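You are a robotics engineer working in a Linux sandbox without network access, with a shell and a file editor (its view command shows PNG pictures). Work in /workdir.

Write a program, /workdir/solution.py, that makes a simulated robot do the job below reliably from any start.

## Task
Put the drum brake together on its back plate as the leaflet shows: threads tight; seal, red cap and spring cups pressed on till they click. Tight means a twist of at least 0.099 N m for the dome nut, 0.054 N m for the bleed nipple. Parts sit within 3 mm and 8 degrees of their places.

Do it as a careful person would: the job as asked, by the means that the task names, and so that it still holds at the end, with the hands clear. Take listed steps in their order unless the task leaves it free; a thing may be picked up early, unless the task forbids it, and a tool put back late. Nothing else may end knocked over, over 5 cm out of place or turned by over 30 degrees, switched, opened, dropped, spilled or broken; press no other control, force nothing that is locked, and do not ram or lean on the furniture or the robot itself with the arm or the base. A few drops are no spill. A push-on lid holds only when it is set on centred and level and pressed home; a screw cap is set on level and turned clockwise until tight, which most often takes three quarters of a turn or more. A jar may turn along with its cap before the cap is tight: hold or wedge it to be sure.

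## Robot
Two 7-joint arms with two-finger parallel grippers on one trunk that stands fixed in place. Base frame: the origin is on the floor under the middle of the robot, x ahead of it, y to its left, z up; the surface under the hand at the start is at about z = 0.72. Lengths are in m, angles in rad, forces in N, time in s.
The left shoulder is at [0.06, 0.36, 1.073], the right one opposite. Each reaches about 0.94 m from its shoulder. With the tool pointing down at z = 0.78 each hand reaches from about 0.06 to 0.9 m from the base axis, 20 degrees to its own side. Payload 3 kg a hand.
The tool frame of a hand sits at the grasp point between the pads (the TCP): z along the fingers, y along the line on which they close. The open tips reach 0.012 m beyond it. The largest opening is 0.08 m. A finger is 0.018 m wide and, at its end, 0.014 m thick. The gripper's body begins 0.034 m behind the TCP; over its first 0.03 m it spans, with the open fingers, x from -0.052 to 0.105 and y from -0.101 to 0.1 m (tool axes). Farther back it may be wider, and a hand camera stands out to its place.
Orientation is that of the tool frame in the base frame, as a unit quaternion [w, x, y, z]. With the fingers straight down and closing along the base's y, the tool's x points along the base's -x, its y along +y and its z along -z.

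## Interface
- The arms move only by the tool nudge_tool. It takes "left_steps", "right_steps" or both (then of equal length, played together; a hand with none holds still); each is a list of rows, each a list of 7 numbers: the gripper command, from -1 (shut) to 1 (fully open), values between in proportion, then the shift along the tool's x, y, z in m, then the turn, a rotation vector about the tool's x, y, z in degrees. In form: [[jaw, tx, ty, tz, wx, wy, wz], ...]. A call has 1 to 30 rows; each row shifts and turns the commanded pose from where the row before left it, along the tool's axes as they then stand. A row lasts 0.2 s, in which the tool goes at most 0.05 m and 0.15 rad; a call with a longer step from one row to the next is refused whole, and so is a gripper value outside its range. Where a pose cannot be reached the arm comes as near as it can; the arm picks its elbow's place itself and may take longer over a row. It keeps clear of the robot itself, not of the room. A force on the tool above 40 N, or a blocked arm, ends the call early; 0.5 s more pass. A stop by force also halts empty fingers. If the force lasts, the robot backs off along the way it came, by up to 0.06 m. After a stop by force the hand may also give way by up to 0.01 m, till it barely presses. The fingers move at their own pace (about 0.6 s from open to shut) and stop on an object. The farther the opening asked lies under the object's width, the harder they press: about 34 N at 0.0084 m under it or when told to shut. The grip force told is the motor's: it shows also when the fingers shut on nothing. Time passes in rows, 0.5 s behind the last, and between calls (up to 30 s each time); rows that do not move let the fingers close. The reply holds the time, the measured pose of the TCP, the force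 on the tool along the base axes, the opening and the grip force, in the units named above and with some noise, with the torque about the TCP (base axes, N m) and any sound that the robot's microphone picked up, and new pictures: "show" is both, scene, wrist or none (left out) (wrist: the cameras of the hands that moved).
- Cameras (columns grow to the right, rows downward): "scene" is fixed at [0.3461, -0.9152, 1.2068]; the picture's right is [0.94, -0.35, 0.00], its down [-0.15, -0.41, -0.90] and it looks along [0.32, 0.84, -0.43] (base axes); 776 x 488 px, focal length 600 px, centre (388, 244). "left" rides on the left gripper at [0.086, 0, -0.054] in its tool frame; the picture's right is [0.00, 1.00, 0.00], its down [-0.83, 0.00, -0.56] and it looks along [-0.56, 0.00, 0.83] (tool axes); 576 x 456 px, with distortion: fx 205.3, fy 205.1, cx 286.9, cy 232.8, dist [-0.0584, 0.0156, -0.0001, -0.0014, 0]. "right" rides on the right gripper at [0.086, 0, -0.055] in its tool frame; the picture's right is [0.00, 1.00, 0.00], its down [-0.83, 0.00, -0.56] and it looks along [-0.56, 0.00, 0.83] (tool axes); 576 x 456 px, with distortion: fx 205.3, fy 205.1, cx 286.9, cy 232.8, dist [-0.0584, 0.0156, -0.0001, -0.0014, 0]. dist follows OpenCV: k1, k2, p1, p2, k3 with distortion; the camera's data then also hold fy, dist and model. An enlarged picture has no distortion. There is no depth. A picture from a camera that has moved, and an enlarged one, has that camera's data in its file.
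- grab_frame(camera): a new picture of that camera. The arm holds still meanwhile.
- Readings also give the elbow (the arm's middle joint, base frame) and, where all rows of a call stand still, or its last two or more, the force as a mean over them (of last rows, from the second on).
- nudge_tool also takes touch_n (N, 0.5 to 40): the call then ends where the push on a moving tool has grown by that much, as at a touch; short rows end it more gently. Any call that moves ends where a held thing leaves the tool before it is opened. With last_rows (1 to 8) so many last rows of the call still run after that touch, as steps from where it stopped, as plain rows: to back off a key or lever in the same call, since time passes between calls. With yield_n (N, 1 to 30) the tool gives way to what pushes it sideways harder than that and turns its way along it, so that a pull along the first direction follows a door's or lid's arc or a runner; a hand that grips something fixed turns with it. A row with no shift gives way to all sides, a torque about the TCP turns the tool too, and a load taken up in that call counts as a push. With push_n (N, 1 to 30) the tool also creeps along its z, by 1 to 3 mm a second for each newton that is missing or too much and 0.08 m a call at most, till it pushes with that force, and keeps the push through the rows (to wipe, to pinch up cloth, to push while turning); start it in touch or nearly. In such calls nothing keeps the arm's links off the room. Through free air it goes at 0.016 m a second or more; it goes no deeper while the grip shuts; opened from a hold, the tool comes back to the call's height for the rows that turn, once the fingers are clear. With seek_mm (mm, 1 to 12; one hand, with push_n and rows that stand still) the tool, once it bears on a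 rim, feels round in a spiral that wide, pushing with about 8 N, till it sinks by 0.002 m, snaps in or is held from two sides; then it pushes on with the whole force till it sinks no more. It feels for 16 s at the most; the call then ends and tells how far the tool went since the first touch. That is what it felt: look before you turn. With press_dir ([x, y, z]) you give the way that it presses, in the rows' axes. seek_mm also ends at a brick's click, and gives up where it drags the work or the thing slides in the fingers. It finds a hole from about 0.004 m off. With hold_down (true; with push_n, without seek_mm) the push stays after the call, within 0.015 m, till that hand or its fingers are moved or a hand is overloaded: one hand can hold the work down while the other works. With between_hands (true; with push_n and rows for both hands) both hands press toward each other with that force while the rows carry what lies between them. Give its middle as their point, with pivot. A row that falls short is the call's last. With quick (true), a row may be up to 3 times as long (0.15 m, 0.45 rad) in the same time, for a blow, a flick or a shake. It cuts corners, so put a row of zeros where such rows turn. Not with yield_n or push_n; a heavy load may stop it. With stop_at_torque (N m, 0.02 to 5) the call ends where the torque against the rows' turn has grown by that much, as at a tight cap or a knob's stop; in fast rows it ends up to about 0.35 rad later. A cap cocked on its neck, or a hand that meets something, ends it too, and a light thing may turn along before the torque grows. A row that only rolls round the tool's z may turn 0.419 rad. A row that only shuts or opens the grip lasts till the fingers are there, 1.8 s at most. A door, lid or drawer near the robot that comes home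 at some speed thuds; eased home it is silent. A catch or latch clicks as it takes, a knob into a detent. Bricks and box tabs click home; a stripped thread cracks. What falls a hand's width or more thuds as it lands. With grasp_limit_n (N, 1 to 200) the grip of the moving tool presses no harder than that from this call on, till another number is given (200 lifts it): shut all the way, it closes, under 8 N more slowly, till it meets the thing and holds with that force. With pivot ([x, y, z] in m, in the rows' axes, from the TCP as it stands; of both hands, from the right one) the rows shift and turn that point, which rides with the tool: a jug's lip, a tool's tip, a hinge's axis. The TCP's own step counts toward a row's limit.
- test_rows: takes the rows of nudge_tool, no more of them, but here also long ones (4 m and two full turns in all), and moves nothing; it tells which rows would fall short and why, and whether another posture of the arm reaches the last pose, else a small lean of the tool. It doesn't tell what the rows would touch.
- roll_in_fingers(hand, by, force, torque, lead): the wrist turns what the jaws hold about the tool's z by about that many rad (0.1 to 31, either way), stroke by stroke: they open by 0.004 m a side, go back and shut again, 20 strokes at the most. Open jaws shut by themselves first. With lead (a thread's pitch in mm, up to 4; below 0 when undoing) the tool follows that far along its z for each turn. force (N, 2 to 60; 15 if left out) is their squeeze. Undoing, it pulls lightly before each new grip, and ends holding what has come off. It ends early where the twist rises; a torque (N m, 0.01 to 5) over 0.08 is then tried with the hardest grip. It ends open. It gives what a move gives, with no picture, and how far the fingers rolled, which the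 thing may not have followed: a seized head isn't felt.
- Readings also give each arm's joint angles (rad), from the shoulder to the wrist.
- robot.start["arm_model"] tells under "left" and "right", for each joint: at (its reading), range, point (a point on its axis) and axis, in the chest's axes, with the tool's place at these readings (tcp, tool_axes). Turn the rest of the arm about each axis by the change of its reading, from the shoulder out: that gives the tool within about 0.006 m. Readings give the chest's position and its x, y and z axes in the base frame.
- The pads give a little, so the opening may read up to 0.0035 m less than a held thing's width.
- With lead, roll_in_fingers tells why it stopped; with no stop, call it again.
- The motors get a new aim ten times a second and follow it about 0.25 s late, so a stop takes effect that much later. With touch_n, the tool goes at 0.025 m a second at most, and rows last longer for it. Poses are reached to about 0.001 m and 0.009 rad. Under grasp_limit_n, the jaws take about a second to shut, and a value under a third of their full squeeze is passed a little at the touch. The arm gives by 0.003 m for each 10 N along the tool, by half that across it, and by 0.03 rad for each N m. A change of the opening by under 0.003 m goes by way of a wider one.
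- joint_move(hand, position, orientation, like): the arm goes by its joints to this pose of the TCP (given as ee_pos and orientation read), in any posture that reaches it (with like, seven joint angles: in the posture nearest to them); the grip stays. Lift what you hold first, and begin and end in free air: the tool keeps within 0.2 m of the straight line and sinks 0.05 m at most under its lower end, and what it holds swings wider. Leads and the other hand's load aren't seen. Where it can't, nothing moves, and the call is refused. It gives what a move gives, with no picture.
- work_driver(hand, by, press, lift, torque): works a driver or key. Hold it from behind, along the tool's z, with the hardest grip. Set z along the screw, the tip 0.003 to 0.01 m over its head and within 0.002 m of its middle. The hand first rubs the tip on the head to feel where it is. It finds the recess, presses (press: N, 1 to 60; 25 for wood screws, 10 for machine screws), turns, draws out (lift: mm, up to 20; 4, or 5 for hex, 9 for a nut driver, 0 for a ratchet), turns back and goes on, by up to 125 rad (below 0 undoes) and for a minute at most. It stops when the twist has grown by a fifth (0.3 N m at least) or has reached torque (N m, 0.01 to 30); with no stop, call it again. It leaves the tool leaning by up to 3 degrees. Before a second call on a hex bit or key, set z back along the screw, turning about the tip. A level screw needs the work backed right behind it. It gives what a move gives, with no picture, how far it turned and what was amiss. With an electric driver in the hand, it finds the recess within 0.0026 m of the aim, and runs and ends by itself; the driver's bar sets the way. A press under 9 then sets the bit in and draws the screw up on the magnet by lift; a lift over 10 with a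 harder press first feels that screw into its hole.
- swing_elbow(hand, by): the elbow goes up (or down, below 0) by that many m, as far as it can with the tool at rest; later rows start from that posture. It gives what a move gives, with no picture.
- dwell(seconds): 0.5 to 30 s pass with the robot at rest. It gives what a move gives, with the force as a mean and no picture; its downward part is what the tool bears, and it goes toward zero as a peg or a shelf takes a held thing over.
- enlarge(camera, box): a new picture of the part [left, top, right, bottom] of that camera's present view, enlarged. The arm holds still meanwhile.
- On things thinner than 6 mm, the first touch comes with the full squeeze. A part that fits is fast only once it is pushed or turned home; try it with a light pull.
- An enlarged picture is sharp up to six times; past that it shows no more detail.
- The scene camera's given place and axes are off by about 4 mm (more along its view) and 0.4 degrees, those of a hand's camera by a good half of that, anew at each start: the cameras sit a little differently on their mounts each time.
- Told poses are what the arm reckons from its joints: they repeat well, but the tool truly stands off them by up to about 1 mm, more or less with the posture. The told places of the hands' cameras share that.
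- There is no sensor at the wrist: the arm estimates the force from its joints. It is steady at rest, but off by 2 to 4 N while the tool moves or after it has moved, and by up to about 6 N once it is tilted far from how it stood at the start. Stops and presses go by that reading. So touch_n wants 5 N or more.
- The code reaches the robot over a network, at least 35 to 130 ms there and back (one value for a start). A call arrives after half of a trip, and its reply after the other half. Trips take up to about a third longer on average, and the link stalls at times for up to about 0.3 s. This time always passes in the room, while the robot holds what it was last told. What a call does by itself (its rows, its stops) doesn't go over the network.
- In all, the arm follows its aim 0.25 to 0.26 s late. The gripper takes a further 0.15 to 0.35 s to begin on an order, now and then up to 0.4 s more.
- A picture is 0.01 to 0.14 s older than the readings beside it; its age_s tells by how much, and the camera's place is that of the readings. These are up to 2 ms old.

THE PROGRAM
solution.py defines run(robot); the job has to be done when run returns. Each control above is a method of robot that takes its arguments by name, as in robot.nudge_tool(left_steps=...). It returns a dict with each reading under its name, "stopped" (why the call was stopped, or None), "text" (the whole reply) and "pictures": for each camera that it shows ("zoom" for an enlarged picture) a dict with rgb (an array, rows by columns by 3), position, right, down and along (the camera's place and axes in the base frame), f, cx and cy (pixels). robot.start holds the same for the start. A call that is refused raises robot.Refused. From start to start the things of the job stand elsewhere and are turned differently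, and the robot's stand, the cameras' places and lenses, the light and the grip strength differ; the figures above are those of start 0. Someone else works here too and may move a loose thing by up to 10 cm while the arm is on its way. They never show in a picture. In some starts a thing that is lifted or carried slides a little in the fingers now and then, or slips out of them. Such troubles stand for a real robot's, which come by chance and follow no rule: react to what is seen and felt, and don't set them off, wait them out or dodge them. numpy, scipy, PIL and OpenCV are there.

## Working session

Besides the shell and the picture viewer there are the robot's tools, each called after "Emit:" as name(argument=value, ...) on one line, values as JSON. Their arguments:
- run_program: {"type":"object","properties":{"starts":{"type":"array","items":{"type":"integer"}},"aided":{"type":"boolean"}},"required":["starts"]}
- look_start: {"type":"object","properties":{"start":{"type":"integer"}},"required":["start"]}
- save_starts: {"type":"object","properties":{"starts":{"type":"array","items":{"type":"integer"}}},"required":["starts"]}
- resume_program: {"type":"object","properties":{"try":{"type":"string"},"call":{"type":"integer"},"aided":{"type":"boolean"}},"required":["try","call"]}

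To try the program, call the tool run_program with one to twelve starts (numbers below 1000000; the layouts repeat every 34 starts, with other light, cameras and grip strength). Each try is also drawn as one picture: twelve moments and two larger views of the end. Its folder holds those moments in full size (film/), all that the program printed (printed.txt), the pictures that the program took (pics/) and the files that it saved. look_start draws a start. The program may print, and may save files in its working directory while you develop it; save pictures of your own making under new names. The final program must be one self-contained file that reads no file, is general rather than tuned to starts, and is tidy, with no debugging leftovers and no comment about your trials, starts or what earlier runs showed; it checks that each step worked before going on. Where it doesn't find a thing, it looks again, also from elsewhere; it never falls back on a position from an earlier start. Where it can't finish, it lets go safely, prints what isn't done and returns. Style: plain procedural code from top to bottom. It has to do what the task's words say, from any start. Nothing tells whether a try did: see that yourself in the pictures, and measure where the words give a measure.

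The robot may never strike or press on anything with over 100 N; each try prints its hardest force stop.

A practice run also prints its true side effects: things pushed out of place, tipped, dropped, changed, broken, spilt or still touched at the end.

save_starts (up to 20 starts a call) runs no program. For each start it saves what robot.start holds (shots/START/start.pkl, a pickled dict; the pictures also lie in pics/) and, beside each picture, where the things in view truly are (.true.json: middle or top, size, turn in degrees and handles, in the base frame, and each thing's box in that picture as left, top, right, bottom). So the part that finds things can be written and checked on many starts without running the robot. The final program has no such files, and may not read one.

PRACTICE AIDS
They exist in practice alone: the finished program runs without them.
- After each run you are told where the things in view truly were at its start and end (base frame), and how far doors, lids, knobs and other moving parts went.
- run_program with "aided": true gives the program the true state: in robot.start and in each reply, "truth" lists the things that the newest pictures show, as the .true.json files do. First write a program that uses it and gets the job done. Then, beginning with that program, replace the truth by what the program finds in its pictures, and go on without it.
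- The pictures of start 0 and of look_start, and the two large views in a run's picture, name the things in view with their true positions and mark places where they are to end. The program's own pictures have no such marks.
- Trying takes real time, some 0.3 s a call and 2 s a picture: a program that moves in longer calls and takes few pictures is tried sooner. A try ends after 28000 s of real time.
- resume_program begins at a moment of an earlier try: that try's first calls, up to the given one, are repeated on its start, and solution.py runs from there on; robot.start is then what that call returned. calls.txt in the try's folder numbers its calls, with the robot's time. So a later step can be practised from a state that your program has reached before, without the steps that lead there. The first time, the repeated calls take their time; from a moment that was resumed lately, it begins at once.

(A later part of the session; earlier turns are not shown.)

```bash
cd /workdir/dev; cat src/c_see.py src/d_arm.py
```

```text
# ---------------------------------------------------------------- fitting shapes to pictures

SIGHT = np.cumsum(np.minimum(0.3 * 1.15 ** np.arange(56), 2.0))


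def project(view, points):
    """Pixels and depths of points in the base frame."""
    local = (points - view["pose"][:3, 3]) @ view["pose"][:3, :3]
    depth = np.maximum(local[..., 2], 1.0)
    return local[..., :2] / depth[..., None] * view["f"] + view["centre"], depth


def in_picture(view, pixels, border=3):
    """Which pixels lie in the picture, and above the hand's body at its foot."""
    rows, columns = view["image"].shape[:2]
    rows = min(rows, view["centre"][1] + 0.76 * view["f"])
    return np.all((pixels > border) & (pixels < (columns - border - 1, rows - border - 1)), -1)


def hidden(body, pose, points, eye):
    """Which points the body hides from the eye."""
    points, eye = carry(inverse(pose), points), carry(inverse(pose), eye)
    rays = unit(eye - points)
    ahead = -np.sum(points * rays, 1)
    half_chord = np.sqrt(np.maximum(body["radius"] ** 2 - np.sum(points ** 2, 1) + ahead ** 2, 0))
    near = np.flatnonzero((half_chord > 0) & (ahead + half_chord > 0))
    reach = np.maximum(ahead - half_chord, 0)[near, None] + SIGHT[SIGHT < 2 * body["radius"]]
    probes = points[near, None] + rays[near, None] * reach[..., None]
    covered = np.zeros(len(points), bool)
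    covered[near] = inside(body, probes.reshape(-1, 3)).reshape(reach.shape).any(1)
    return covered


def edges_in_view(body, pose, view, screens=(), most=500):
    """Indices of the body's edge points that the picture shows, and which of them lie on a contour."""
    eye = view["pose"][:3, 3]
    rays = carry(inverse(pose), eye) - body["points"]
    one, other = np.sum(rays * body["one"], 1) > 0, np.sum(rays * body["other"], 1) > 0
    seen = np.flatnonzero((one != other) | (body["sharp"] & one))
    seen = seen[in_picture(view, project(view, carry(pose, body["points"][seen]))[0])]
    seen = seen[np.linspace(0, len(seen) - 1, min(len(seen), most)).astype(int)]
    for screen, place in [(body, pose), *screens]:
        seen = seen[~hidden(screen, place, carry(pose, body["lifted"][seen]), eye)]
    return seen, (one != other)[seen]


def edge_pixels(body, pose, view, seen):
    """Where edge points fall in the picture, the normals there, and how a step of the pose moves them."""
    points = carry(pose, body["points"][seen])
    pixels, depth = project(view, points)
    along = unit(project(view, points + 0.1 * body["along"][seen] @ pose[:3, :3].T)[0] - pixels)
    normals = np.c_[-along[:, 1], along[:, 0]]
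    slant = np.sum(normals * (pixels - view["centre"]), 1)
    by_shift = np.c_[normals * view["f"], -slant] / depth[:, None] @ view["pose"][:3, :3].T
    return pixels, normals, np.c_[by_shift, np.radians(np.cross(points - pose[:3, 3], by_shift))]


def edge_peaks(view, pixels, normals, span):
    """Offsets and strengths of the picture's edges along each normal."""
    offsets = np.arange(-span - 2, span + 3, dtype=float)
    lines = pixels[:, None] + normals[:, None] * offsets[:, None]
    colour = 0
    for aside in -2, 0, 2:
        where = (lines + aside * normals[:, None, ::-1] * (1, -1)).astype(np.float32)
        colour = colour + cv2.remap(view["image"], where, None, cv2.INTER_LINEAR, borderMode=cv2.BORDER_REPLICATE)
    slope = np.linalg.norm(colour[:, 2:] - colour[:, :-2], axis=2) / 6
    before, here, after = slope[:, :-2], slope[:, 1:-1], slope[:, 2:]
    fine = np.clip(0.5 * (after - before) / np.maximum(2 * here - before - after, 1e-6), -0.5, 0.5)
    strength = here ** 2 / (here ** 2 + FAINT ** 2) * ((here >= before) & (here > after))
    return offsets[2:-2] + fine, strength


FAINT = 0.3


def fit(body, pose, views, give, search=2.0, screens=(), belief=None):
    """Moves the pose till the body's edges lie on those of the pictures.

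    `give` is how far the pose may stray from `belief` (a shift and a turn in base axes, or their
    covariance), `search` how far from its edges to look. Returns the pose and the share of edges met.
    """
    belief = pose if belief is None else belief
    stiffness = np.linalg.inv(np.diag(np.square(give)) if np.ndim(give) == 1 else give)
    met = 0.0
    for widths in ([search, search * 0.7, search * 0.5, search * 0.35], [search * 0.3, search * 0.2, 0.15], [0.1] * 3):
        rows = []
        for view in views:
            seen, contour = edges_in_view(body, pose, view, [*screens, *view["screens"]])
            if len(seen) > 5:
                pixels, normals, effect = edge_pixels(body, pose, view, seen)
                scale = view["f"] / project(view, pose[:3, 3])[1]
                offsets, strength = edge_peaks(view, pixels, normals, int(min(2.5 * widths[0] * scale + 3, 50)))
                rows.append((effect, offsets, strength, np.where(contour, 1.0, 0.5), scale))
        if not rows:
            return pose, 0.0
        step, pull = np.zeros(6), step_between(pose, belief)
        for width in np.repeat(widths, 2):
            matrix, vector, shares = stiffness.copy(), stiffness @ pull, []
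            for effect, offsets, strength, worth, scale in rows:
                blur = max(width * scale, 0.8)
                votes = strength * np.exp(-0.5 * ((offsets - (effect @ step)[:, None]) / blur) ** 2)
                total = votes.sum(1) + 1e-9
                weight = worth * total / (total + 0.15) / (0.7 * blur) ** 2 * min(1, 60 / len(worth))
                matrix += effect.T @ (effect * weight[:, None])
                vector += effect.T @ (weight * np.sum(votes * offsets, 1) / total)
                shares.append((votes.max(1) @ worth, worth.sum()))
            step = np.linalg.solve(matrix, vector)
            met = np.divide(*np.sum(shares, 0))
        pose = nudged(pose, step)
    return pose, met


def developed(rgb):
    """The picture as smooth floats, with the shadows opened up."""
    return cv2.GaussianBlur(np.sqrt(rgb.astype(np.float32) + 6), (0, 0), 0.7)


def edge_field(image, blur):
    """Edges as vectors of twice their angle, so that both signs of contrast count alike."""
    across, down = (cv2.Sobel(image, cv2.CV_32F, *order, scale=1 / 8) for order in ((1, 0), (0, 1)))
    xx, yy, xy = (np.einsum("ijk,ijk->ij", a, b) for a, b in ((across, across), (down, down), (across, down)))
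    return cv2.GaussianBlur(np.dstack([xx - yy, 2 * xy]) / (xx + yy + FAINT ** 2)[..., None], (0, 0), blur)


def doubled(normals):
    return np.stack([normals[..., 0] ** 2 - normals[..., 1] ** 2, 2 * normals[..., 0] * normals[..., 1]], -1)


def likeliest(body, poses, views, blur, count, screens=()):
    """The few poses, out of many that look alike, whose edges agree best with the pictures."""
    poses = np.array(poses)
    middle = poses[len(poses) // 2]
    scores = np.zeros(len(poses))
    for view in views:
        seen, _ = edges_in_view(body, middle, view, [*screens, *view["screens"]], 120)
        field = edge_field(view["image"], max(blur * view["f"] / project(view, middle[:3, 3])[1], 0.8))
        points = body["points"][seen] @ poses[:, :3, :3].transpose(0, 2, 1) + poses[:, None, :3, 3]
        pixels = project(view, points)[0]
        along = unit(project(view, points + body["along"][seen] @ poses[:, :3, :3].transpose(0, 2, 1))[0] - pixels)
        column, row = np.clip(np.round(pixels), 0, np.array(field.shape[1::-1]) - 1).astype(int).transpose(2, 0, 1)
        scores -= np.sum(np.sum(field[row, column] * doubled(along), 2) * in_picture(view, pixels), 1)
    return list(poses[np.argsort(-scores)[:count]])

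# ---------------------------------------------------------------- arms and cameras

HANDS = ("left", "right")
SIDE = {"left": 1, "right": -1}
STRETCH = 719.0
CAMERA = shift(85.6, 0, -54.8) @ turn(y=-34.21) @ turn(z=90)


class Setback(Exception):
    """A step did not go as meant."""


def lose(thing):
    thing.missing = True
    raise Setback(f"the {thing.kind.name} is not where it should be")


def order(job, control, **arguments):
    """Calls the robot, keeps its readings, and notes clicks and a part that slips out."""
    try:
        reply = getattr(job.robot, control)(**arguments)
    except job.robot.Refused as refusal:
        raise Setback(f"the robot refused a move: {refusal}")
    job.now.update(reply)
    sounds = [line for line in reply["text"].splitlines() if line.startswith("heard")]
    job.clicked |= any("snap" in sound or "click" in sound for sound in sounds)
    if job.held and "held thing left" in (reply["stopped"] or ""):
        held, job.held = job.held, None
        held.thing.pose = tool(job, held.hand) @ held.place
        lose(held.thing)
    return reply


def tool(job, hand):
    pose = shift(*np.multiply(job.now[hand + "_ee_pos"], 1000))
    pose[:3, :3] = Rotation.from_quat(np.roll(job.now[hand + "_orientation"], -1)).as_matrix()
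    return pose


def opening(job, hand):
    return 1000 * job.now[hand + "_grip_width"]


def from_shoulder(hand, pose):
    return pose[..., :3, 3] - (60, 360 * SIDE[hand], 1073)


def slack(hand, pose):
    """How much farther the arm could stretch at these poses of the tool."""
    axis = pose[..., :3, 2]
    flange = from_shoulder(hand, pose) - 207 * axis
    axial = np.sum(flange * axis, -1)
    return STRETCH - np.hypot(np.linalg.norm(flange - axial[..., None] * axis, axis=-1) - 88, axial)


def attitude(hand, pose):
    """Splits the tool's orientation into a heading and a lean in its own axes; also gives the wrist's twist."""
    up = pose[..., 2, :3]
    lean = unit(np.cross(UP, up)) * np.degrees(np.arccos(np.clip(-up[..., 2:], -1, 1)))
    heading = np.degrees(np.arctan2(-pose[..., 1, 0] - pose[..., 0, 1], pose[..., 1, 1] - pose[..., 0, 0]))
    middle = bearing(from_shoulder(hand, pose)) - 45 * SIDE[hand]
    twist = (heading - middle + 180) % 360 - 180
    return middle + twist, lean, twist


def posed(position, heading, lean=(0, 0, 0)):
    return shift(*position) @ turn(z=heading) @ DOWN @ turn(*lean)


def follow(job, hand, path, **options):
    """Plays the tool through the poses, a row each, till they end or a call is stopped."""
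    steps = [inverse(a) @ b for a, b in zip([tool(job, hand), *path], path)]
    rows = [np.r_[step[:3, 3] / 1000, turn_of(step)] for step in steps]
    for first in range(0, len(rows), 30):
        reply = play(job, hand, rows[first:first + 30], **options)
        if reply["stopped"] or length(tool(job, hand)[:3, 3] - path[min(first + 30, len(path)) - 1][:3, 3]) > 15:
            break
    return reply


def line(start, goal, pace):
    step = step_between(start, goal)
    count = int(max(length(step[:3]) / pace, length(step[3:]) / 7)) + 1
    return [nudged(start, step * k / count) for k in range(1, count + 1)]


def glide(job, hand, goal, pace=12, **options):
    return follow(job, hand, line(tool(job, hand), goal, pace), **options)


def arrived(job, hand, goal, within=3):
    step = step_between(tool(job, hand), goal)
    return length(step[:3]) < within and length(step[3:]) < within


def hand_corners(width):
    tips = [(x, y, z) for x, z in ((4.4, 12), (7.5, 10.6), (8.8, 7.5)) for y in (width / 2, width / 2 + 14.3)]
    tips = np.concatenate([np.multiply(tips, (x, y, 1)) for x in (-1, 1) for y in (-1, 1)])
    boxes = [(x, y, z) for xs, ys, zs in HAND_BOXES for x in xs for y in ys for z in zs]
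    return np.r_[tips, boxes]


def raised(job, hand, pose, height):
    """The pose, lifted if need be till the hand and what it holds are at that height."""
    points = hand_corners(opening(job, hand))
    if job.held and job.held.hand == hand:
        points = np.r_[points, carry(job.held.place, job.held.thing.body["points"])]
    return shift(z=max(0, height - carry(pose, points)[:, 2].min())) @ pose


def overhead_path(job, hand, goal):
    """Poses that lead up over everything on the table, across, and down to the goal."""
    height = 25 + max([TABLE + 60] + [points[:, 2].max() for points in clouds(job)])
    here = tool(job, hand)
    start, end = raised(job, hand, here, height), raised(job, hand, goal, height)
    (heading, lean, _), (new_heading, new_lean, _) = attitude(hand, start), attitude(hand, end)
    swing = abs(new_heading - heading) + length(new_lean - lean)
    count = int(1.25 * max(length(end[:3, 3] - start[:3, 3]) / 40, swing / 8)) + 2
    speeds = np.minimum(np.minimum(np.arange(count), np.arange(count)[::-1]) + 1, 1 + count / 6)
    across = [posed(start[:3, 3] + (end - start)[:3, 3] * share, heading + (new_heading - heading) * share,
                    lean + (new_lean - lean) * share) for share in np.cumsum(speeds) / speeds.sum()]
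    across = [raised(job, hand, pose, height) for pose in across]
    across = [pose for a, b in zip([start, *across], across) for pose in line(a, b, 45)]
    return line(here, start, 20) + across + line(end, goal, 20)


def travel(job, hand, goal):
    """Takes the tool to the goal, once the other arm is out of the way."""
    if job.busy not in (None, hand):
        travel(job, job.busy, parking(job.busy))
    job.busy = hand
    for attempt in range(4):
        if attempt == 2:
            renew_posture(job, hand)
        if follow(job, hand, overhead_path(job, hand, goal))["stopped"]:
            raise Setback(f"the {hand} arm was stopped on its way: {job.now['stopped']}")
        if abs(job.now[hand + "_joint angles"][2]) > 1:
            order(job, "swing_elbow", hand=hand, by=0.3)
        if arrived(job, hand, goal):
            return
    raise Setback(f"the {hand} arm does not get there")


def renew_posture(job, hand):
    """Unwinds an arm that has come to the end of a joint, high over the table."""
    goal = posed((560, 360 * SIDE[hand], 1040), 0)
    follow(job, hand, overhead_path(job, hand, goal))
    order(job, "joint_move", hand=hand, position=(goal[:3, 3] / 1000).tolist(), orientation=[0.0, 0.0, 1.0, 0.0],
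          like=[0.0, 0.0, 0.0, 2.1, 0.0, 1.0, 0.0])


def parking(hand):
    return posed((380, 500 * SIDE[hand], 1000), 0)


def home_in(job, hand, goal):
    """Sinks to the goal in short steps and corrects with each; that way the joints settle best."""
    for _ in range(12):
        here = tool(job, hand)
        error = step_between(here, goal)
        if error[2] > -0.7:
            return
        step = error * (0.7 if length(error[:2]) < 1 else 1)
        step[2] = max(error[2], -2.5)
        if follow(job, hand, line(here, nudged(here, step), 1.4))["stopped"]:
            raise Setback(f"the {hand} hand was stopped: {job.now['stopped']}")


def descend(job, hand, depth, pace, touch):
    return glide(job, hand, shift(z=-depth) @ tool(job, hand), pace, touch_n=touch)


def ascend(job, hand, height, pace=6):
    return glide(job, hand, shift(z=height) @ tool(job, hand), pace)


def play(job, hand, rows, **options):
    """Plays rows of shifts in m and turns in degrees, with the jaws as they are."""
    return order(job, "nudge_tool", **{hand + "_steps": [[job.jaw[hand], *map(float, row)] for row in rows]}, **options)


def press(job, hand, force, **options):
    """Pushes straight down with this force, then eases off."""
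    down = -tool(job, hand)[2, :3]
    play(job, hand, np.zeros((8, 6)), push_n=force, press_dir=down.tolist(), **options)
    play(job, hand, [np.r_[down * -0.0002 * force, 0, 0, 0]])


def set_jaws(job, hand, width, squeeze=200):
    job.jaw[hand] = float(np.clip(width / 40 - 1, -1, 1))
    if play(job, hand, np.zeros((1, 6)), grasp_limit_n=squeeze)["stopped"]:
        play(job, hand, np.zeros((1, 6)))


def look(job, hand, point, size):
    """An enlarged picture, about `size` high, round a point in the base frame."""
    lens = job.robot.start["pictures"][hand]
    rows, columns = lens["rgb"].shape[:2]
    local = carry(inverse(tool(job, hand) @ job.camera[hand]), point)
    depth = max(local[2], 20)
    corners = (local[:2] + np.array([[-1.0], [1.0]]) * size / 2 * np.array([columns / rows, 1])) / depth
    corners /= 1 + 0.035 * np.sum(np.square(corners.mean(0)))
    low, high = corners * lens["f"] + (lens["cx"], lens["cy"])
    half = np.clip((high - low) / 2, (columns / 12, rows / 12), (columns / 2, rows / 2))
    middle = np.clip((low + high) / 2, half, (columns, rows) - half)
    box = [int(v) for v in (*(middle - half), *(middle + half))]
    picture = order(job, "enlarge", camera=hand, box=box)["pictures"]["zoom"]
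    here = tool(job, hand)
    fingers = [(FINGER, here @ turn(z=side) @ shift(y=opening(job, hand) / 2)) for side in (0, 180)]
    return dict(rgb=picture["rgb"], image=developed(picture["rgb"]), pose=here @ job.camera[hand], f=picture["f"],
                centre=np.array([picture["cx"], picture["cy"]]) - 0.5, screens=fingers)


def calibrate(job, hand):
    """Finds how the camera really sits on its mount, from where it sees the open fingers."""
    here = tool(job, hand)
    views = [look(job, hand, carry(here, (0, y, 0)), 42) for y in (47, -47)]
    for view in views:
        view.update(pose=job.camera[hand], screens=[])
    give = [5, 5, 5, 0.2, 0.2, 0.2]
    tries = [shift(0.53 * up - 0.85 * far, y, 0.85 * up + 0.53 * far)
             for far in range(-12, 13, 2) for y in np.arange(-5, 5.1, 0.7) for up in np.arange(-5, 5.1, 0.7)]
    fits = [fit(OPEN_FINGERS, pose, views, give, 1.0, belief=np.eye(4))
            for pose in likeliest(OPEN_FINGERS, tries, views, 0.5, 5)]
    pose, met = max(fits, key=lambda found: found[1])
    if met > 0.4:
        job.camera[hand] = inverse(pose) @ job.camera[hand]
    return met > 0.4
```

```bash
cd /workdir/dev; cat src/e_plan.py src/f_watch.py
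```

```text
# ---------------------------------------------------------------- choosing grips

LEANS = np.array([turn(y=lean) for lean in range(-180, 180, 10)])


def loose(job, kind):
    return [thing for thing in job.things if thing.kind is kind and thing.seat is None]


def others(job, but=None):
    return [thing for thing in job.things if thing is not but and not (job.held and job.held.thing is thing)]


def clouds(job, but=None):
    return [carry(thing.pose, thing.body["cloud"]) for thing in others(job, but)]


def obstacles(job, point, but):
    """Points on everything that a hand at this point could touch."""
    points = np.concatenate([np.empty((0, 3)), *clouds(job, but)])
    away = np.linalg.norm(points[:, :2] - point[:2], axis=1)
    return points[(away < 220) & (points[:, 2] > max(TABLE + 2, point[2] - 60))]


def gap(values, low, high):
    return np.maximum(np.maximum(low - values, values - high), 0)


def room(pose, points, shut, wide):
    """How near the hand comes to the points and the table while its jaws move between two openings."""
    corners = carry(pose, hand_corners(wide))[:, 2]
    local = carry(inverse(pose), points[points[:, 2] > corners.min() - 6])
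    local[:, 1] = abs(local[:, 1])
    tips = local[(abs(local[:, 0]) < 16) & (local[:, 2] > -36)]
    x, y, z = tips.T
    pads = np.hypot(gap(np.hypot(gap(x, -4.4, 4.4), gap(z, -1.1, 7.6)), 0, 4.4), gap(y, shut / 2, wide / 2 + 14.3))
    nearest = min(pads.min(initial=6), corners.min() - TABLE)
    shanks = np.array([((-9.5, 9.5), (shut / 2 + inner, wide / 2 + outer), span)
                       for inner, outer, span in ((7.6, 20.5, (-14, -5.5)), (12.5, 27, (-30, -14)))])
    for near, boxes in (tips, shanks), (local[local[:, 2] < -24], HAND_BOXES):
        gaps = gap(near[:, None], boxes[:, :, 0], boxes[:, :, 1])
        nearest = min(nearest, np.sqrt(np.sum(gaps ** 2, 2).min(initial=36)))
    return nearest


def strain(hand, pose, spare):
    """How awkward a pose is for the arm; infinite where it is out of reach."""
    if pose[2, 2] > -0.46 or abs(pose[2, 1]) > 0.54 or slack(hand, pose) < spare:
        return np.inf
    reserve = slack(hand, pose) - spare
    _, lean, twist = attitude(hand, pose)
    if abs(twist) > 165:
        return np.inf
    return abs(lean[1]) / 10 + abs(lean[0]) / 4 + (twist / 110) ** 4 + abs(twist) / 200 + max(0, 50 - reserve) / 25


def shunned(job, hand, pose):
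    """A cost for poses like those that went wrong before."""
    return 4 * sum(hand == other and length(pose[:3, 3] - failed[:3, 3]) < 20 and length(turn_of(inverse(pose) @ failed)) < 20
                   for other, failed in job.failures)


def cramped(clearance):
    return max(0, 4 - clearance) * 0.6 if clearance > 1 else np.inf


def holds(job, thing, hands):
    """Yields ways to take hold of the thing where it is, roughly the best first."""
    kind, points = thing.kind, obstacles(job, thing.pose[:3, 3], thing)
    own = carry(thing.pose, thing.body["cloud"])
    options = []
    for place, width, bites, cost in kind.grips:
        for twin in kind.twins:
            spot = thing.pose @ twin @ place
            if abs(spot[2, 1]) > 0.54:
                continue
            for lean in LEANS[(spot @ LEANS)[:, 2, 2] < -0.46]:
                for rank, bite in enumerate(bites):
                    pose = spot @ lean @ shift(z=bite - TIP)
                    options += [(cost + rank + strain(hand, pose, 8) + shunned(job, hand, pose), hand, pose, twin, width)
                                for hand in hands]
    for cost, hand, pose, twin, width in sorted(options, key=lambda option: option[0]):
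        if cost == np.inf:
            return
        for rise, play in (0, 12), (1.5, 12), (0, 7), (1.5, 7), (3, 12), (3, 7):
            lifted, wide = shift(z=rise) @ pose, min(width + play, 80)
            clearance = room(lifted, points, width, wide)
            if clearance > 1 and room(lifted, own, wide, wide) > 0.3:
                yield SimpleNamespace(hand=hand, thing=thing, pose=lifted, twin=twin, width=width, wide=wide, least=cost,
                                      place=inverse(lifted) @ thing.pose @ twin,
                                      cost=cost + cramped(clearance) + rise / 2 + (12 - play) / 5)
                break


def landing(job, hold, goals, spare):
    """The best of these poses for the held thing, with its cost."""
    options = [(strain(hold.hand, goal @ inverse(hold.place), spare), goal) for goal in goals]
    best, points = (np.inf, None), None
    for cost, goal in sorted(options, key=lambda option: option[0]):
        if cost >= best[0]:
            break
        points = obstacles(job, goal[:3, 3], hold.thing) if points is None else points
        pose = goal @ inverse(hold.place)
        cost += cramped(room(pose, points, hold.width, hold.width + 6)) + shunned(job, hold.hand, pose)
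        best = min(best, (cost, goal), key=lambda option: option[0])
    return best


def best_hold(job, thing, goals, spare, hands=HANDS, suits=lambda hold: True):
    """The hold that takes the thing to one of the goals most easily, or None."""
    best, known = None, {}
    for hold in filter(suits, holds(job, thing, hands)):
        if best and hold.least >= best.total - best.landing + min(known.values()):
            break
        key = hold.hand, hold.width, *np.round(hold.place[:3].ravel(), 1)
        if key not in known:
            known[key] = landing(job, hold, goals, spare)[0]
        hold.landing, hold.total = known[key], hold.cost + known[key]
        if hold.total < (best.total if best else np.inf):
            best = hold
    return best

# ---------------------------------------------------------------- checking where things are

SURE = 0.4


def top_of(thing):
    return carry(thing.pose, thing.body["cloud"])[:, 2].max()


def lowered(body, pose, floor=TABLE):
    return shift(z=floor - carry(pose, body["points"])[:, 2].min()) @ pose


def screens_for(job, thing):
    return [(other.body, other.pose) for other in job.things if other is not thing and other.kind
            and length(other.pose[:3, 3] - thing.pose[:3, 3]) < other.body["radius"] + thing.body["radius"] + 30]


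def refit(job, thing, views, give, families):
    """Fits the thing from its believed pose and from the likeliest of each family of other poses."""
    screens = screens_for(job, thing)
    starts = [thing.pose] + [pose for family in families for pose in likeliest(thing.body, family, views, 0.7, 2, screens)]
    fits = [fit(thing.body, pose, views, give, 1.5, screens) for pose in starts]
    return max(fits, key=lambda found: found[1])


def grid(reach, pitch):
    steps = np.arange(-reach, reach + 0.01, pitch)
    return [(a, b) for a in steps for b in steps]


def trial_spins(thing):
    """Turns about its own axis that make the thing look different."""
    count = len(thing.kind.twins)
    return [0] if count > 6 else [-20, 0, 20] if count == 6 else [-3, 0, 3]


def sight(job, hand, thing, within=6):
    """Looks at a resting thing from close by and corrects its pose; tells whether it is there."""
    view = look(job, hand, thing.pose[:3, 3], 2 * (thing.body["radius"] + within) + 10)
    flat = abs(thing.pose[2, :3]).max() > 0.999
    for floor in TABLE, TABLE + BOARD_TOP:
        if abs(lowered(thing.body, thing.pose, floor)[2, 3] - thing.pose[2, 3]) < 2:
            thing.pose = lowered(thing.body, thing.pose, floor)
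    tilt = 0.3 if flat else 3
    families = [[shift(x, y) @ thing.pose @ turn(z=spin) for x, y in grid(within, 1)] for spin in trial_spins(thing)]
    pose, met = refit(job, thing, [view], [3, 3, 0.6, tilt, tilt, 6], families)
    if met > SURE:
        thing.pose = pose
    return met > SURE


def sight_held(job, view):
    """Corrects the pose of the held thing in the fingers; tells whether it is there."""
    held = job.held
    thing, here = held.thing, tool(job, held.hand)
    thing.pose = here @ held.place
    families = [[here @ shift(x, 0, z) @ held.place @ turn(z=spin) for x, z in grid(4, 0.8)]
                for spin in (trial_spins(thing) if len(thing.kind.twins) == 6 else [0])]
    axes = np.kron(np.eye(2), here[:3, :3])
    pose, met = refit(job, thing, [view], axes @ np.diag(np.square([1.5, 0.5, 0.7, 2, 4, 4])) @ axes.T, families)
    if met > SURE:
        thing.pose, held.place = pose, inverse(here) @ pose
    return met > SURE


def move_plate(job, pose):
    job.plate.pose = pose
    for thing in job.things:
        if thing.seat is not None:
            thing.pose = pose @ thing.seat


def sight_plate(job, views, within=4):
    """Corrects the pose of the plate and of all that is on it; tells whether it is there."""
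    if job.held:
        job.held.thing.pose = tool(job, job.held.hand) @ job.held.place
    family = [shift(x, y) @ job.plate.pose for x, y in grid(within, 1)]
    pose, met = refit(job, job.plate, views, [3, 3, 1, 0.3, 0.3, 3], [family])
    if met > SURE:
        move_plate(job, pose)
    return met > SURE


def sight_seated(job, thing, views):
    pose, met = refit(job, thing, views, [1, 1, 0.3, 0.5, 0.5, 1.5], [])
    if met > SURE:
        thing.pose, thing.seat = pose, inverse(job.plate.pose) @ pose
    return met > SURE


def mates(job, kind):
    return [thing for thing in job.things if thing.seat is not None and thing.body is kind.onto]


def seat_pose(job, kind, seat):
    """Where the seat is, given the play of the parts that it lies in."""
    pose = job.plate.pose @ seat
    sockets = np.array([carry(mate.pose, kind.socket) for mate in mates(job, kind)])
    if len(sockets) == 2:
        pose = pose @ turn(z=(bearing(sockets[0] - sockets[1]) - bearing(pose[:3, 0]) + 90) % 180 - 90)
    if len(sockets):
        pose[:2, 3] = sockets.mean(0)[:2]
    return pose
```

```bash
cd /workdir/dev; cat src/h_handle.py src/i_fit.py src/k_run.py
```

```text
# ---------------------------------------------------------------- picking up and setting down


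def grip(job, thing, goals, spare, **wishes):
    """Looks at the thing from close by and shuts the fingers on it, so that it can be taken to a goal."""
    hands = HANDS
    for _ in range(4):
        hold = best_hold(job, thing, goals, spare, hands, **wishes)
        if hold is None:
            raise Setback(f"there is no way to take hold of the {thing.kind.name}")
        hand, hands, before = hold.hand, [hold.hand], thing.pose
        job.attempt = hand, hold.pose
        set_jaws(job, hand, hold.wide)
        travel(job, hand, raised(job, hand, shift(z=16) @ hold.pose, min(top_of(thing), hold.pose[2, 3]) + 8))
        if not sight(job, hand, thing):
            raise Lost(thing)
        step = step_between(before, thing.pose)
        if length(step[:3]) < 2.5 and length(step[3:]) < 4:
            break
    goal = thing.pose @ hold.twin @ inverse(hold.place)
    home_in(job, hand, shift(z=tool(job, hand)[2, 3] - goal[2, 3] - 5) @ goal)
    if descend(job, hand, tool(job, hand)[2, 3] - goal[2, 3], 2.5, 8)["stopped"]:
        if tool(job, hand)[2, 3] > goal[2, 3] + 2.5:
            raise Setback(f"the fingers met something on their way to the {thing.kind.name}")
        ascend(job, hand, 0.7)
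    set_jaws(job, hand, 0)
    if not -3 < opening(job, hand) - hold.width < 2.5:
        raise Setback(f"the grip on the {thing.kind.name} is not right")
    centred = hold.place[1, 3]
    hold.place = inverse(tool(job, hand)) @ thing.pose @ hold.twin
    hold.place[1, 3] = centred
    return hold


def take(job, thing, goals, spare):
    job.held = grip(job, thing, goals, spare)
    ascend(job, job.held.hand, 22, 4)
    check_held(job, look_held(job))


def look_held(job):
    held = job.held
    return look(job, held.hand, (tool(job, held.hand) @ held.place)[:3, 3], 2 * held.thing.body["radius"] + 26)


def check_held(job, view):
    held = job.held
    if opening(job, held.hand) < held.width - 3 or not sight_held(job, view):
        raise Lost(held.thing)


def release(job):
    held, job.held = job.held, None
    held.thing.pose = tool(job, held.hand) @ held.place
    set_jaws(job, held.hand, held.width + 6)


def height_over(job, goal):
    return (tool(job, job.held.hand) @ job.held.place)[2, 3] - goal[2, 3]


def choose_goal(job, goals):
    """The goal that suits the thing best as it now sits in the fingers."""
    cost, goal = landing(job, job.held, [shift(z=2) @ goal for goal in goals], 8)
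    if cost == np.inf:
        raise Setback(f"the {job.held.thing.kind.name} cannot be set down as it is held")
    goal = shift(z=-2) @ goal
    job.attempt = job.held.hand, goal @ inverse(job.held.place)
    return goal


def set_down(job, goals):
    hand, thing = job.held.hand, job.held.thing
    goal = choose_goal(job, goals)
    travel(job, hand, shift(z=14) @ goal @ inverse(job.held.place))
    check_held(job, look_held(job))
    home_in(job, hand, shift(z=8) @ goal @ inverse(job.held.place))
    descend(job, hand, height_over(job, goal) + 2.5, 1, 5)
    release(job)
    ascend(job, hand, 30)
    thing.pose = lowered(thing.body, at_rest(thing.kind, thing.pose))
    if not sight(job, hand, thing):
        raise Lost(thing)


def nearest_rest(kind, pose):
    """The index of the way of resting that is nearest to the pose, and which way is then up in the part."""
    ups = [(index, rest[2, :3] @ twin[:3, :3]) for index, rest in enumerate(kind.rests) for twin in kind.twins]
    return max(ups, key=lambda up: pose[2, :3] @ up[1])


def at_rest(kind, pose):
    up = pose[:3, :3] @ nearest_rest(kind, pose)[1]
    return nudged(pose, np.r_[0, 0, 0, unit(np.cross(up, UP)) * angle_between(up, UP)])


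def free_spots(job, thing, shun):
    """A few roomy places on the table that both arms reach, the best first."""
    points = np.concatenate([shun, *(cloud[:, :2] for cloud in clouds(job, thing))])
    spots = np.array([(x, y) for x in range(390, 740, 15) for y in range(-420, 421, 15)], float)
    space = cKDTree(points).query(spots)[0] - thing.body["radius"]
    stretch = np.hypot(spots[:, 0] - 60, abs(spots[:, 1]) + 360)
    costs = np.where(space > 12, np.maximum(stretch - 680, 0) / 3 - np.minimum(space, 70), np.inf)
    costs += np.linalg.norm(spots - thing.pose[:2, 3], axis=1) / 40
    chosen = []
    while len(chosen) < 3 and costs.min() < np.inf:
        chosen.append(spots[costs.argmin()])
        costs[np.linalg.norm(spots - chosen[-1], axis=1) < 90] = np.inf
    return chosen


def standings(kind, spot, rest):
    """Poses for leaving a part at this spot in about this way of resting, without their twins."""
    tilts = (0, 14) if len(kind.twins) > 2 and kind.body is not NIPPLE else (0,)
    return [lowered(kind.body, shift(*spot) @ yaw @ turn(x=tilt) @ rest) for tilt in tilts for yaw in spins(12)]


def with_twins(kind, poses):
    return [pose @ twin for pose in poses for twin in kind.twins[::2 if len(kind.twins) > 6 else 1]]


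def restand(job, thing, goals, shun=np.empty((0, 2))):
    """Leaves the thing at a free spot, so that it gets to one of the goals or to a handier rest from there."""
    kind, was = thing.kind, thing.pose
    present = nearest_rest(kind, was)[0]
    spots = free_spots(job, thing, shun)
    for index in [present] if kind.body is SHOE else range(present + 1):
        for spot in spots:
            places = standings(kind, spot, kind.rests[index])
            if not best_hold(job, thing, with_twins(kind, places), 25):
                continue
            if goals and (index or len(kind.twins) <= 2):
                handier = with_twins(kind, standings(kind, spot, kind.rests[index - 1])) if index and kind.body is not SHOE else []
                costs = []
                for thing.pose in places[:12]:
                    onward = best_hold(job, thing, goals, 25)
                    further = None if onward or not handier else best_hold(job, thing, handier, 25)
                    costs.append(onward.total if onward else further.total + 10 if further else np.inf)
                thing.pose = was
                places = [place for k, place in enumerate(places) if costs[k % 12] < min(costs) + 4]
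            if places and best_hold(job, thing, with_twins(kind, places), 25):
                take(job, thing, with_twins(kind, places), 25)
                set_down(job, with_twins(kind, places))
                return True
    return False

# ---------------------------------------------------------------- fitting a part


def seat_goals(job, kind, seat):
    """The poses in which the part may be let go at its seat; a thread is let go as soon as it is set on."""
    pose = shift(z=kind.entry - 1 if kind.torque else 0) @ seat_pose(job, kind, seat)
    return [pose @ twin for twin in kind.twins]


def line_up(job, seat):
    """Brings the held part just over its seat by sight, and returns its pose at the seat."""
    held = job.held
    hand, kind = held.hand, held.thing.kind
    twin = inverse(seat_goals(job, kind, seat)[0]) @ choose_goal(job, seat_goals(job, kind, seat))
    for _ in range(4):
        hover = shift(z=kind.entry + 11) @ seat_pose(job, kind, seat) @ twin @ inverse(held.place)
        travel(job, hand, hover)
        views = [look_held(job), look(job, hand, carry(job.plate.pose, (0, 0, 30)), 210)]
        check_held(job, views[0])
        if not sight_plate(job, views):
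            raise Lost(job.plate)
        for mate in mates(job, kind):
            sight_seated(job, mate, views)
        goal = seat_pose(job, kind, seat) @ twin
        error = step_between(hover, shift(z=kind.entry + 11) @ goal @ inverse(held.place))
        if length(error[:3]) < 2.5 and length(error[3:]) < 3:
            break
    home_in(job, hand, shift(z=kind.entry + 1) @ goal @ inverse(held.place))
    return goal


def clicked(reply):
    return any(line.startswith("heard") and ("snap" in line or "click" in line) for line in reply["text"].splitlines())


def press_home(job, hand):
    return any(clicked(press(job, hand, force)) for force in (10, 15, 20))


def press_with_tips(job, thing):
    """Presses a part home from above with the fingertips."""
    hand, width = job.busy, max(0, 2 * thing.body["points"][:, 0].max() - 14)
    middle = np.r_[thing.pose[:2, 3], top_of(thing) + TIP]
    points = obstacles(job, middle, thing)
    poses = [posed(middle, heading) for heading in range(0, 360, 15)]
    pose = min(poses, key=lambda pose: strain(hand, pose, 8) + cramped(room(shift(z=-3) @ pose, points, width, width)))
    set_jaws(job, hand, width)
    travel(job, hand, shift(z=9) @ pose)
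    home_in(job, hand, shift(z=2) @ pose)
    return clicked(descend(job, hand, 14, 1, 6)) or press_home(job, hand)


def roll(job, hand, angle, pace, sink=0.0, **options):
    """Rolls the tool clockwise about its own axis; tells whether the twist stopped it."""
    count = int(np.ceil(abs(angle) / pace))
    return bool(play(job, hand, [(0, 0, sink / count / 1000, 0, 0, angle / count)] * count, **options)["stopped"])


def screw_in(job, thing, goal):
    """Turns a part that is set on its thread, stroke by stroke, till it is tight."""
    kind, hand = thing.kind, job.busy
    place, width, (bite,), _ = kind.grips[0]
    upright = shift(*thing.pose[:3, 3]) @ turn(z=bearing(thing.pose[:3, 0]))
    start = min((upright @ twin @ place @ shift(z=bite - TIP) for twin in kind.twins),
                key=lambda pose: abs(attitude(hand, pose)[2] - 90))
    set_jaws(job, hand, width + 10)
    travel(job, hand, shift(z=20) @ start)
    home_in(job, hand, shift(z=12) @ start)
    descend(job, hand, tool(job, hand)[2, 3] - start[2, 3], 2, 8)
    travel_left, tight = thing.pose[2, 3] - goal[2, 3], False
    for stroke in range(18):
        set_jaws(job, hand, 0)
        heading, sink = attitude(hand, tool(job, hand))[0], np.clip(travel_left, 0, 0.4)
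        travel_left -= sink
        torque = 1.45 * kind.torque
        if roll(job, hand, 180, 8, sink, stop_at_torque=torque):
            tight = all(roll(job, hand, 7, 1, stop_at_torque=torque) for _ in range(3))
        turned_by = heading - attitude(hand, tool(job, hand))[0]
        print('   stroke', stroke, opening(job, hand), job.now[hand + '_gripper_force'], turned_by, tool(job, hand)[:3, 3] - start[:3, 3], tight)
        set_jaws(job, hand, width + 10)
        if tight:
            break
        roll(job, hand, -60 * round(turned_by / 60) or -60, 15)
        error = np.r_[start[:2, 3] - tool(job, hand)[:2, 3], 0]
        if length(error) > 0.6:
            glide(job, hand, shift(*error * 0.7) @ tool(job, hand))
    thing.pose = shift(*start[:2, 3], goal[2, 3]) @ turn(z=bearing(tool(job, hand)[:3, 0]))
    return tight


def install(job, thing, seat):
    kind = thing.kind
    for _ in range(4):
        hold = best_hold(job, thing, seat_goals(job, kind, seat), 25)
        print('   plan', *((hold.hand, hold.cost, hold.landing) if hold else ()))
        if (hold and hold.total < 14) or not restand(job, thing, seat_goals(job, kind, seat)):
            break
    take(job, thing, seat_goals(job, kind, seat), 25)
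    hand = job.held.hand
    goal = line_up(job, seat)
    fast = clicked(descend(job, hand, height_over(job, goal) + 3, 1, 6))
    print('   over', height_over(job, goal), fast)
    if not kind.torque and not kind.click and height_over(job, goal) > 2:
        press(job, hand, 8, seek_mm=4)
        print('   seek over', height_over(job, goal))
    if kind.click and not fast:
        fast = press_home(job, hand)
        print('   pressed over', height_over(job, goal), fast)
    release(job)
    ascend(job, hand, 25)
    if not sight(job, hand, thing, 3):
        raise Lost(thing)
    if kind.torque:
        print('   seton', step_between(goal, thing.pose).round(1))
        screw_in(job, thing, goal)
    if kind.click and not fast:
        print('   tips', press_with_tips(job, thing))
        thing.pose = goal
    if kind.torque or (kind.click and not fast):
        ascend(job, hand, 25)
        print('   seen', sight(job, hand, thing, 3))
    print('   seated', step_between(goal, thing.pose).round(1))
    thing.seat = inverse(job.plate.pose) @ thing.pose

# ---------------------------------------------------------------- the job


def drag_target(job):
    """Where to slide the plate so that both arms reach it, and the small things that are in the way."""
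    here = job.plate.pose[:2, 3]
    trees = [(thing, cKDTree(carry(thing.pose, thing.body["cloud"])[:, :2])) for thing in others(job, job.plate)
             if thing.seat is None]
    ways = np.array([(x, y) for x in range(-260, 21, 10) for y in range(-150, 151, 10)], float)
    paths = here + ways[:, None] * np.linspace(0.1, 1, 10)[:, None]
    stretch = np.sort([np.linalg.norm(here + ways - (60, 360 * side), axis=1) for side in (-1, 1)], axis=0)
    costs = np.maximum(stretch - 685, 0).T @ (3, 0.6) + np.linalg.norm(ways, axis=1) / 6 + 10 * ways.any(1)
    blocking = []
    for thing, tree in trees:
        keep = min(PLATE_RADIUS + 14, tree.query(here)[0] - 1)
        blocking.append((tree.query(paths)[0] < keep).any(1) & ways.any(1))
        costs += blocking[-1] * (25 if thing.kind else 1e6)
    best = costs.argmin()
    return here + ways[best], [thing for (thing, _), blocks in zip(trees, blocking) if blocks[best]]


def bring_plate(job):
    """Slides the plate by its boss to where the arms can work on it upright."""
    plate = job.plate
    for _ in range(8):
        target, blockers = drag_target(job)
        way = np.r_[target - plate.pose[:2, 3], 0]
        print('drag', way, [thing.kind.name for thing in blockers])
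        if length(way) < 15:
            return
        if blockers:
            lane = np.concatenate([circle(radius, plate.pose[:2, 3] + way[:2] * share)
                                   for share in np.linspace(0, 1, 12) for radius in (30, 60, 90, PLATE_RADIUS + 30)])
            if not restand(job, blockers[0], [], lane):
                return
            continue
        hold = grip(job, plate, [shift(*way) @ plate.pose], 10,
                    suits=lambda hold: abs(hold.pose[:3, 1] @ unit(way)) > 0.6)
        way[:2] = target - plate.pose[:2, 3]
        glide(job, hold.hand, shift(*way) @ tool(job, hold.hand), 6)
        move_plate(job, shift(*((tool(job, hold.hand) @ hold.place)[:2, 3] - plate.pose[:2, 3])) @ plate.pose)
        set_jaws(job, hold.hand, hold.wide)
        ascend(job, hold.hand, 45)
        if not sight(job, hold.hand, plate):
            raise Lost(plate)


def run(robot):
    job = SimpleNamespace(robot=robot, now=dict(robot.start), jaw=dict(left=1, right=1), held=None, busy=None,
                          camera=dict(left=CAMERA, right=CAMERA), things=[], failures=[])
    for hand in HANDS:
        job.busy = None
        travel(job, hand, parking(hand))
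        calibrate(job, hand)
    survey(job)
    try:
        persist(job, bring_plate)
        for kind in STEPS:
            for seat in kind.seats:
                things = [thing for thing in loose(job, kind) if len(kind.twins) > 1 or (thing.pose[2, 2] > 0) == (seat[2, 2] > 0)]
                persist(job, install, things[0], seat)
    except Setback as trouble:
        print(trouble)
    job.held = None
    ascend(job, job.busy, 40)
    travel(job, job.busy, posed(job.plate.pose[:3, 3] + (-20, 0, 170), 0))
    look(job, job.busy, job.plate.pose[:3, 3] + (0, 0, 30), 220)
    travel(job, job.busy, parking(job.busy))


def persist(job, step, *arguments):
    for attempt in range(5):
        try:
            return step(job, *arguments)
        except Setback as trouble:
            print(trouble)
            if job.held and not (isinstance(trouble, Lost) and trouble.thing is job.held.thing):
                raise
            job.held = None
            if isinstance(trouble, Lost):
                ascend(job, job.busy, 40)
                find(job, trouble.thing)
            else:
                job.failures.append(job.attempt)
                set_jaws(job, job.busy, opening(job, job.busy) + 6)
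                ascend(job, job.busy, 40)
    raise Setback('gave up')
```

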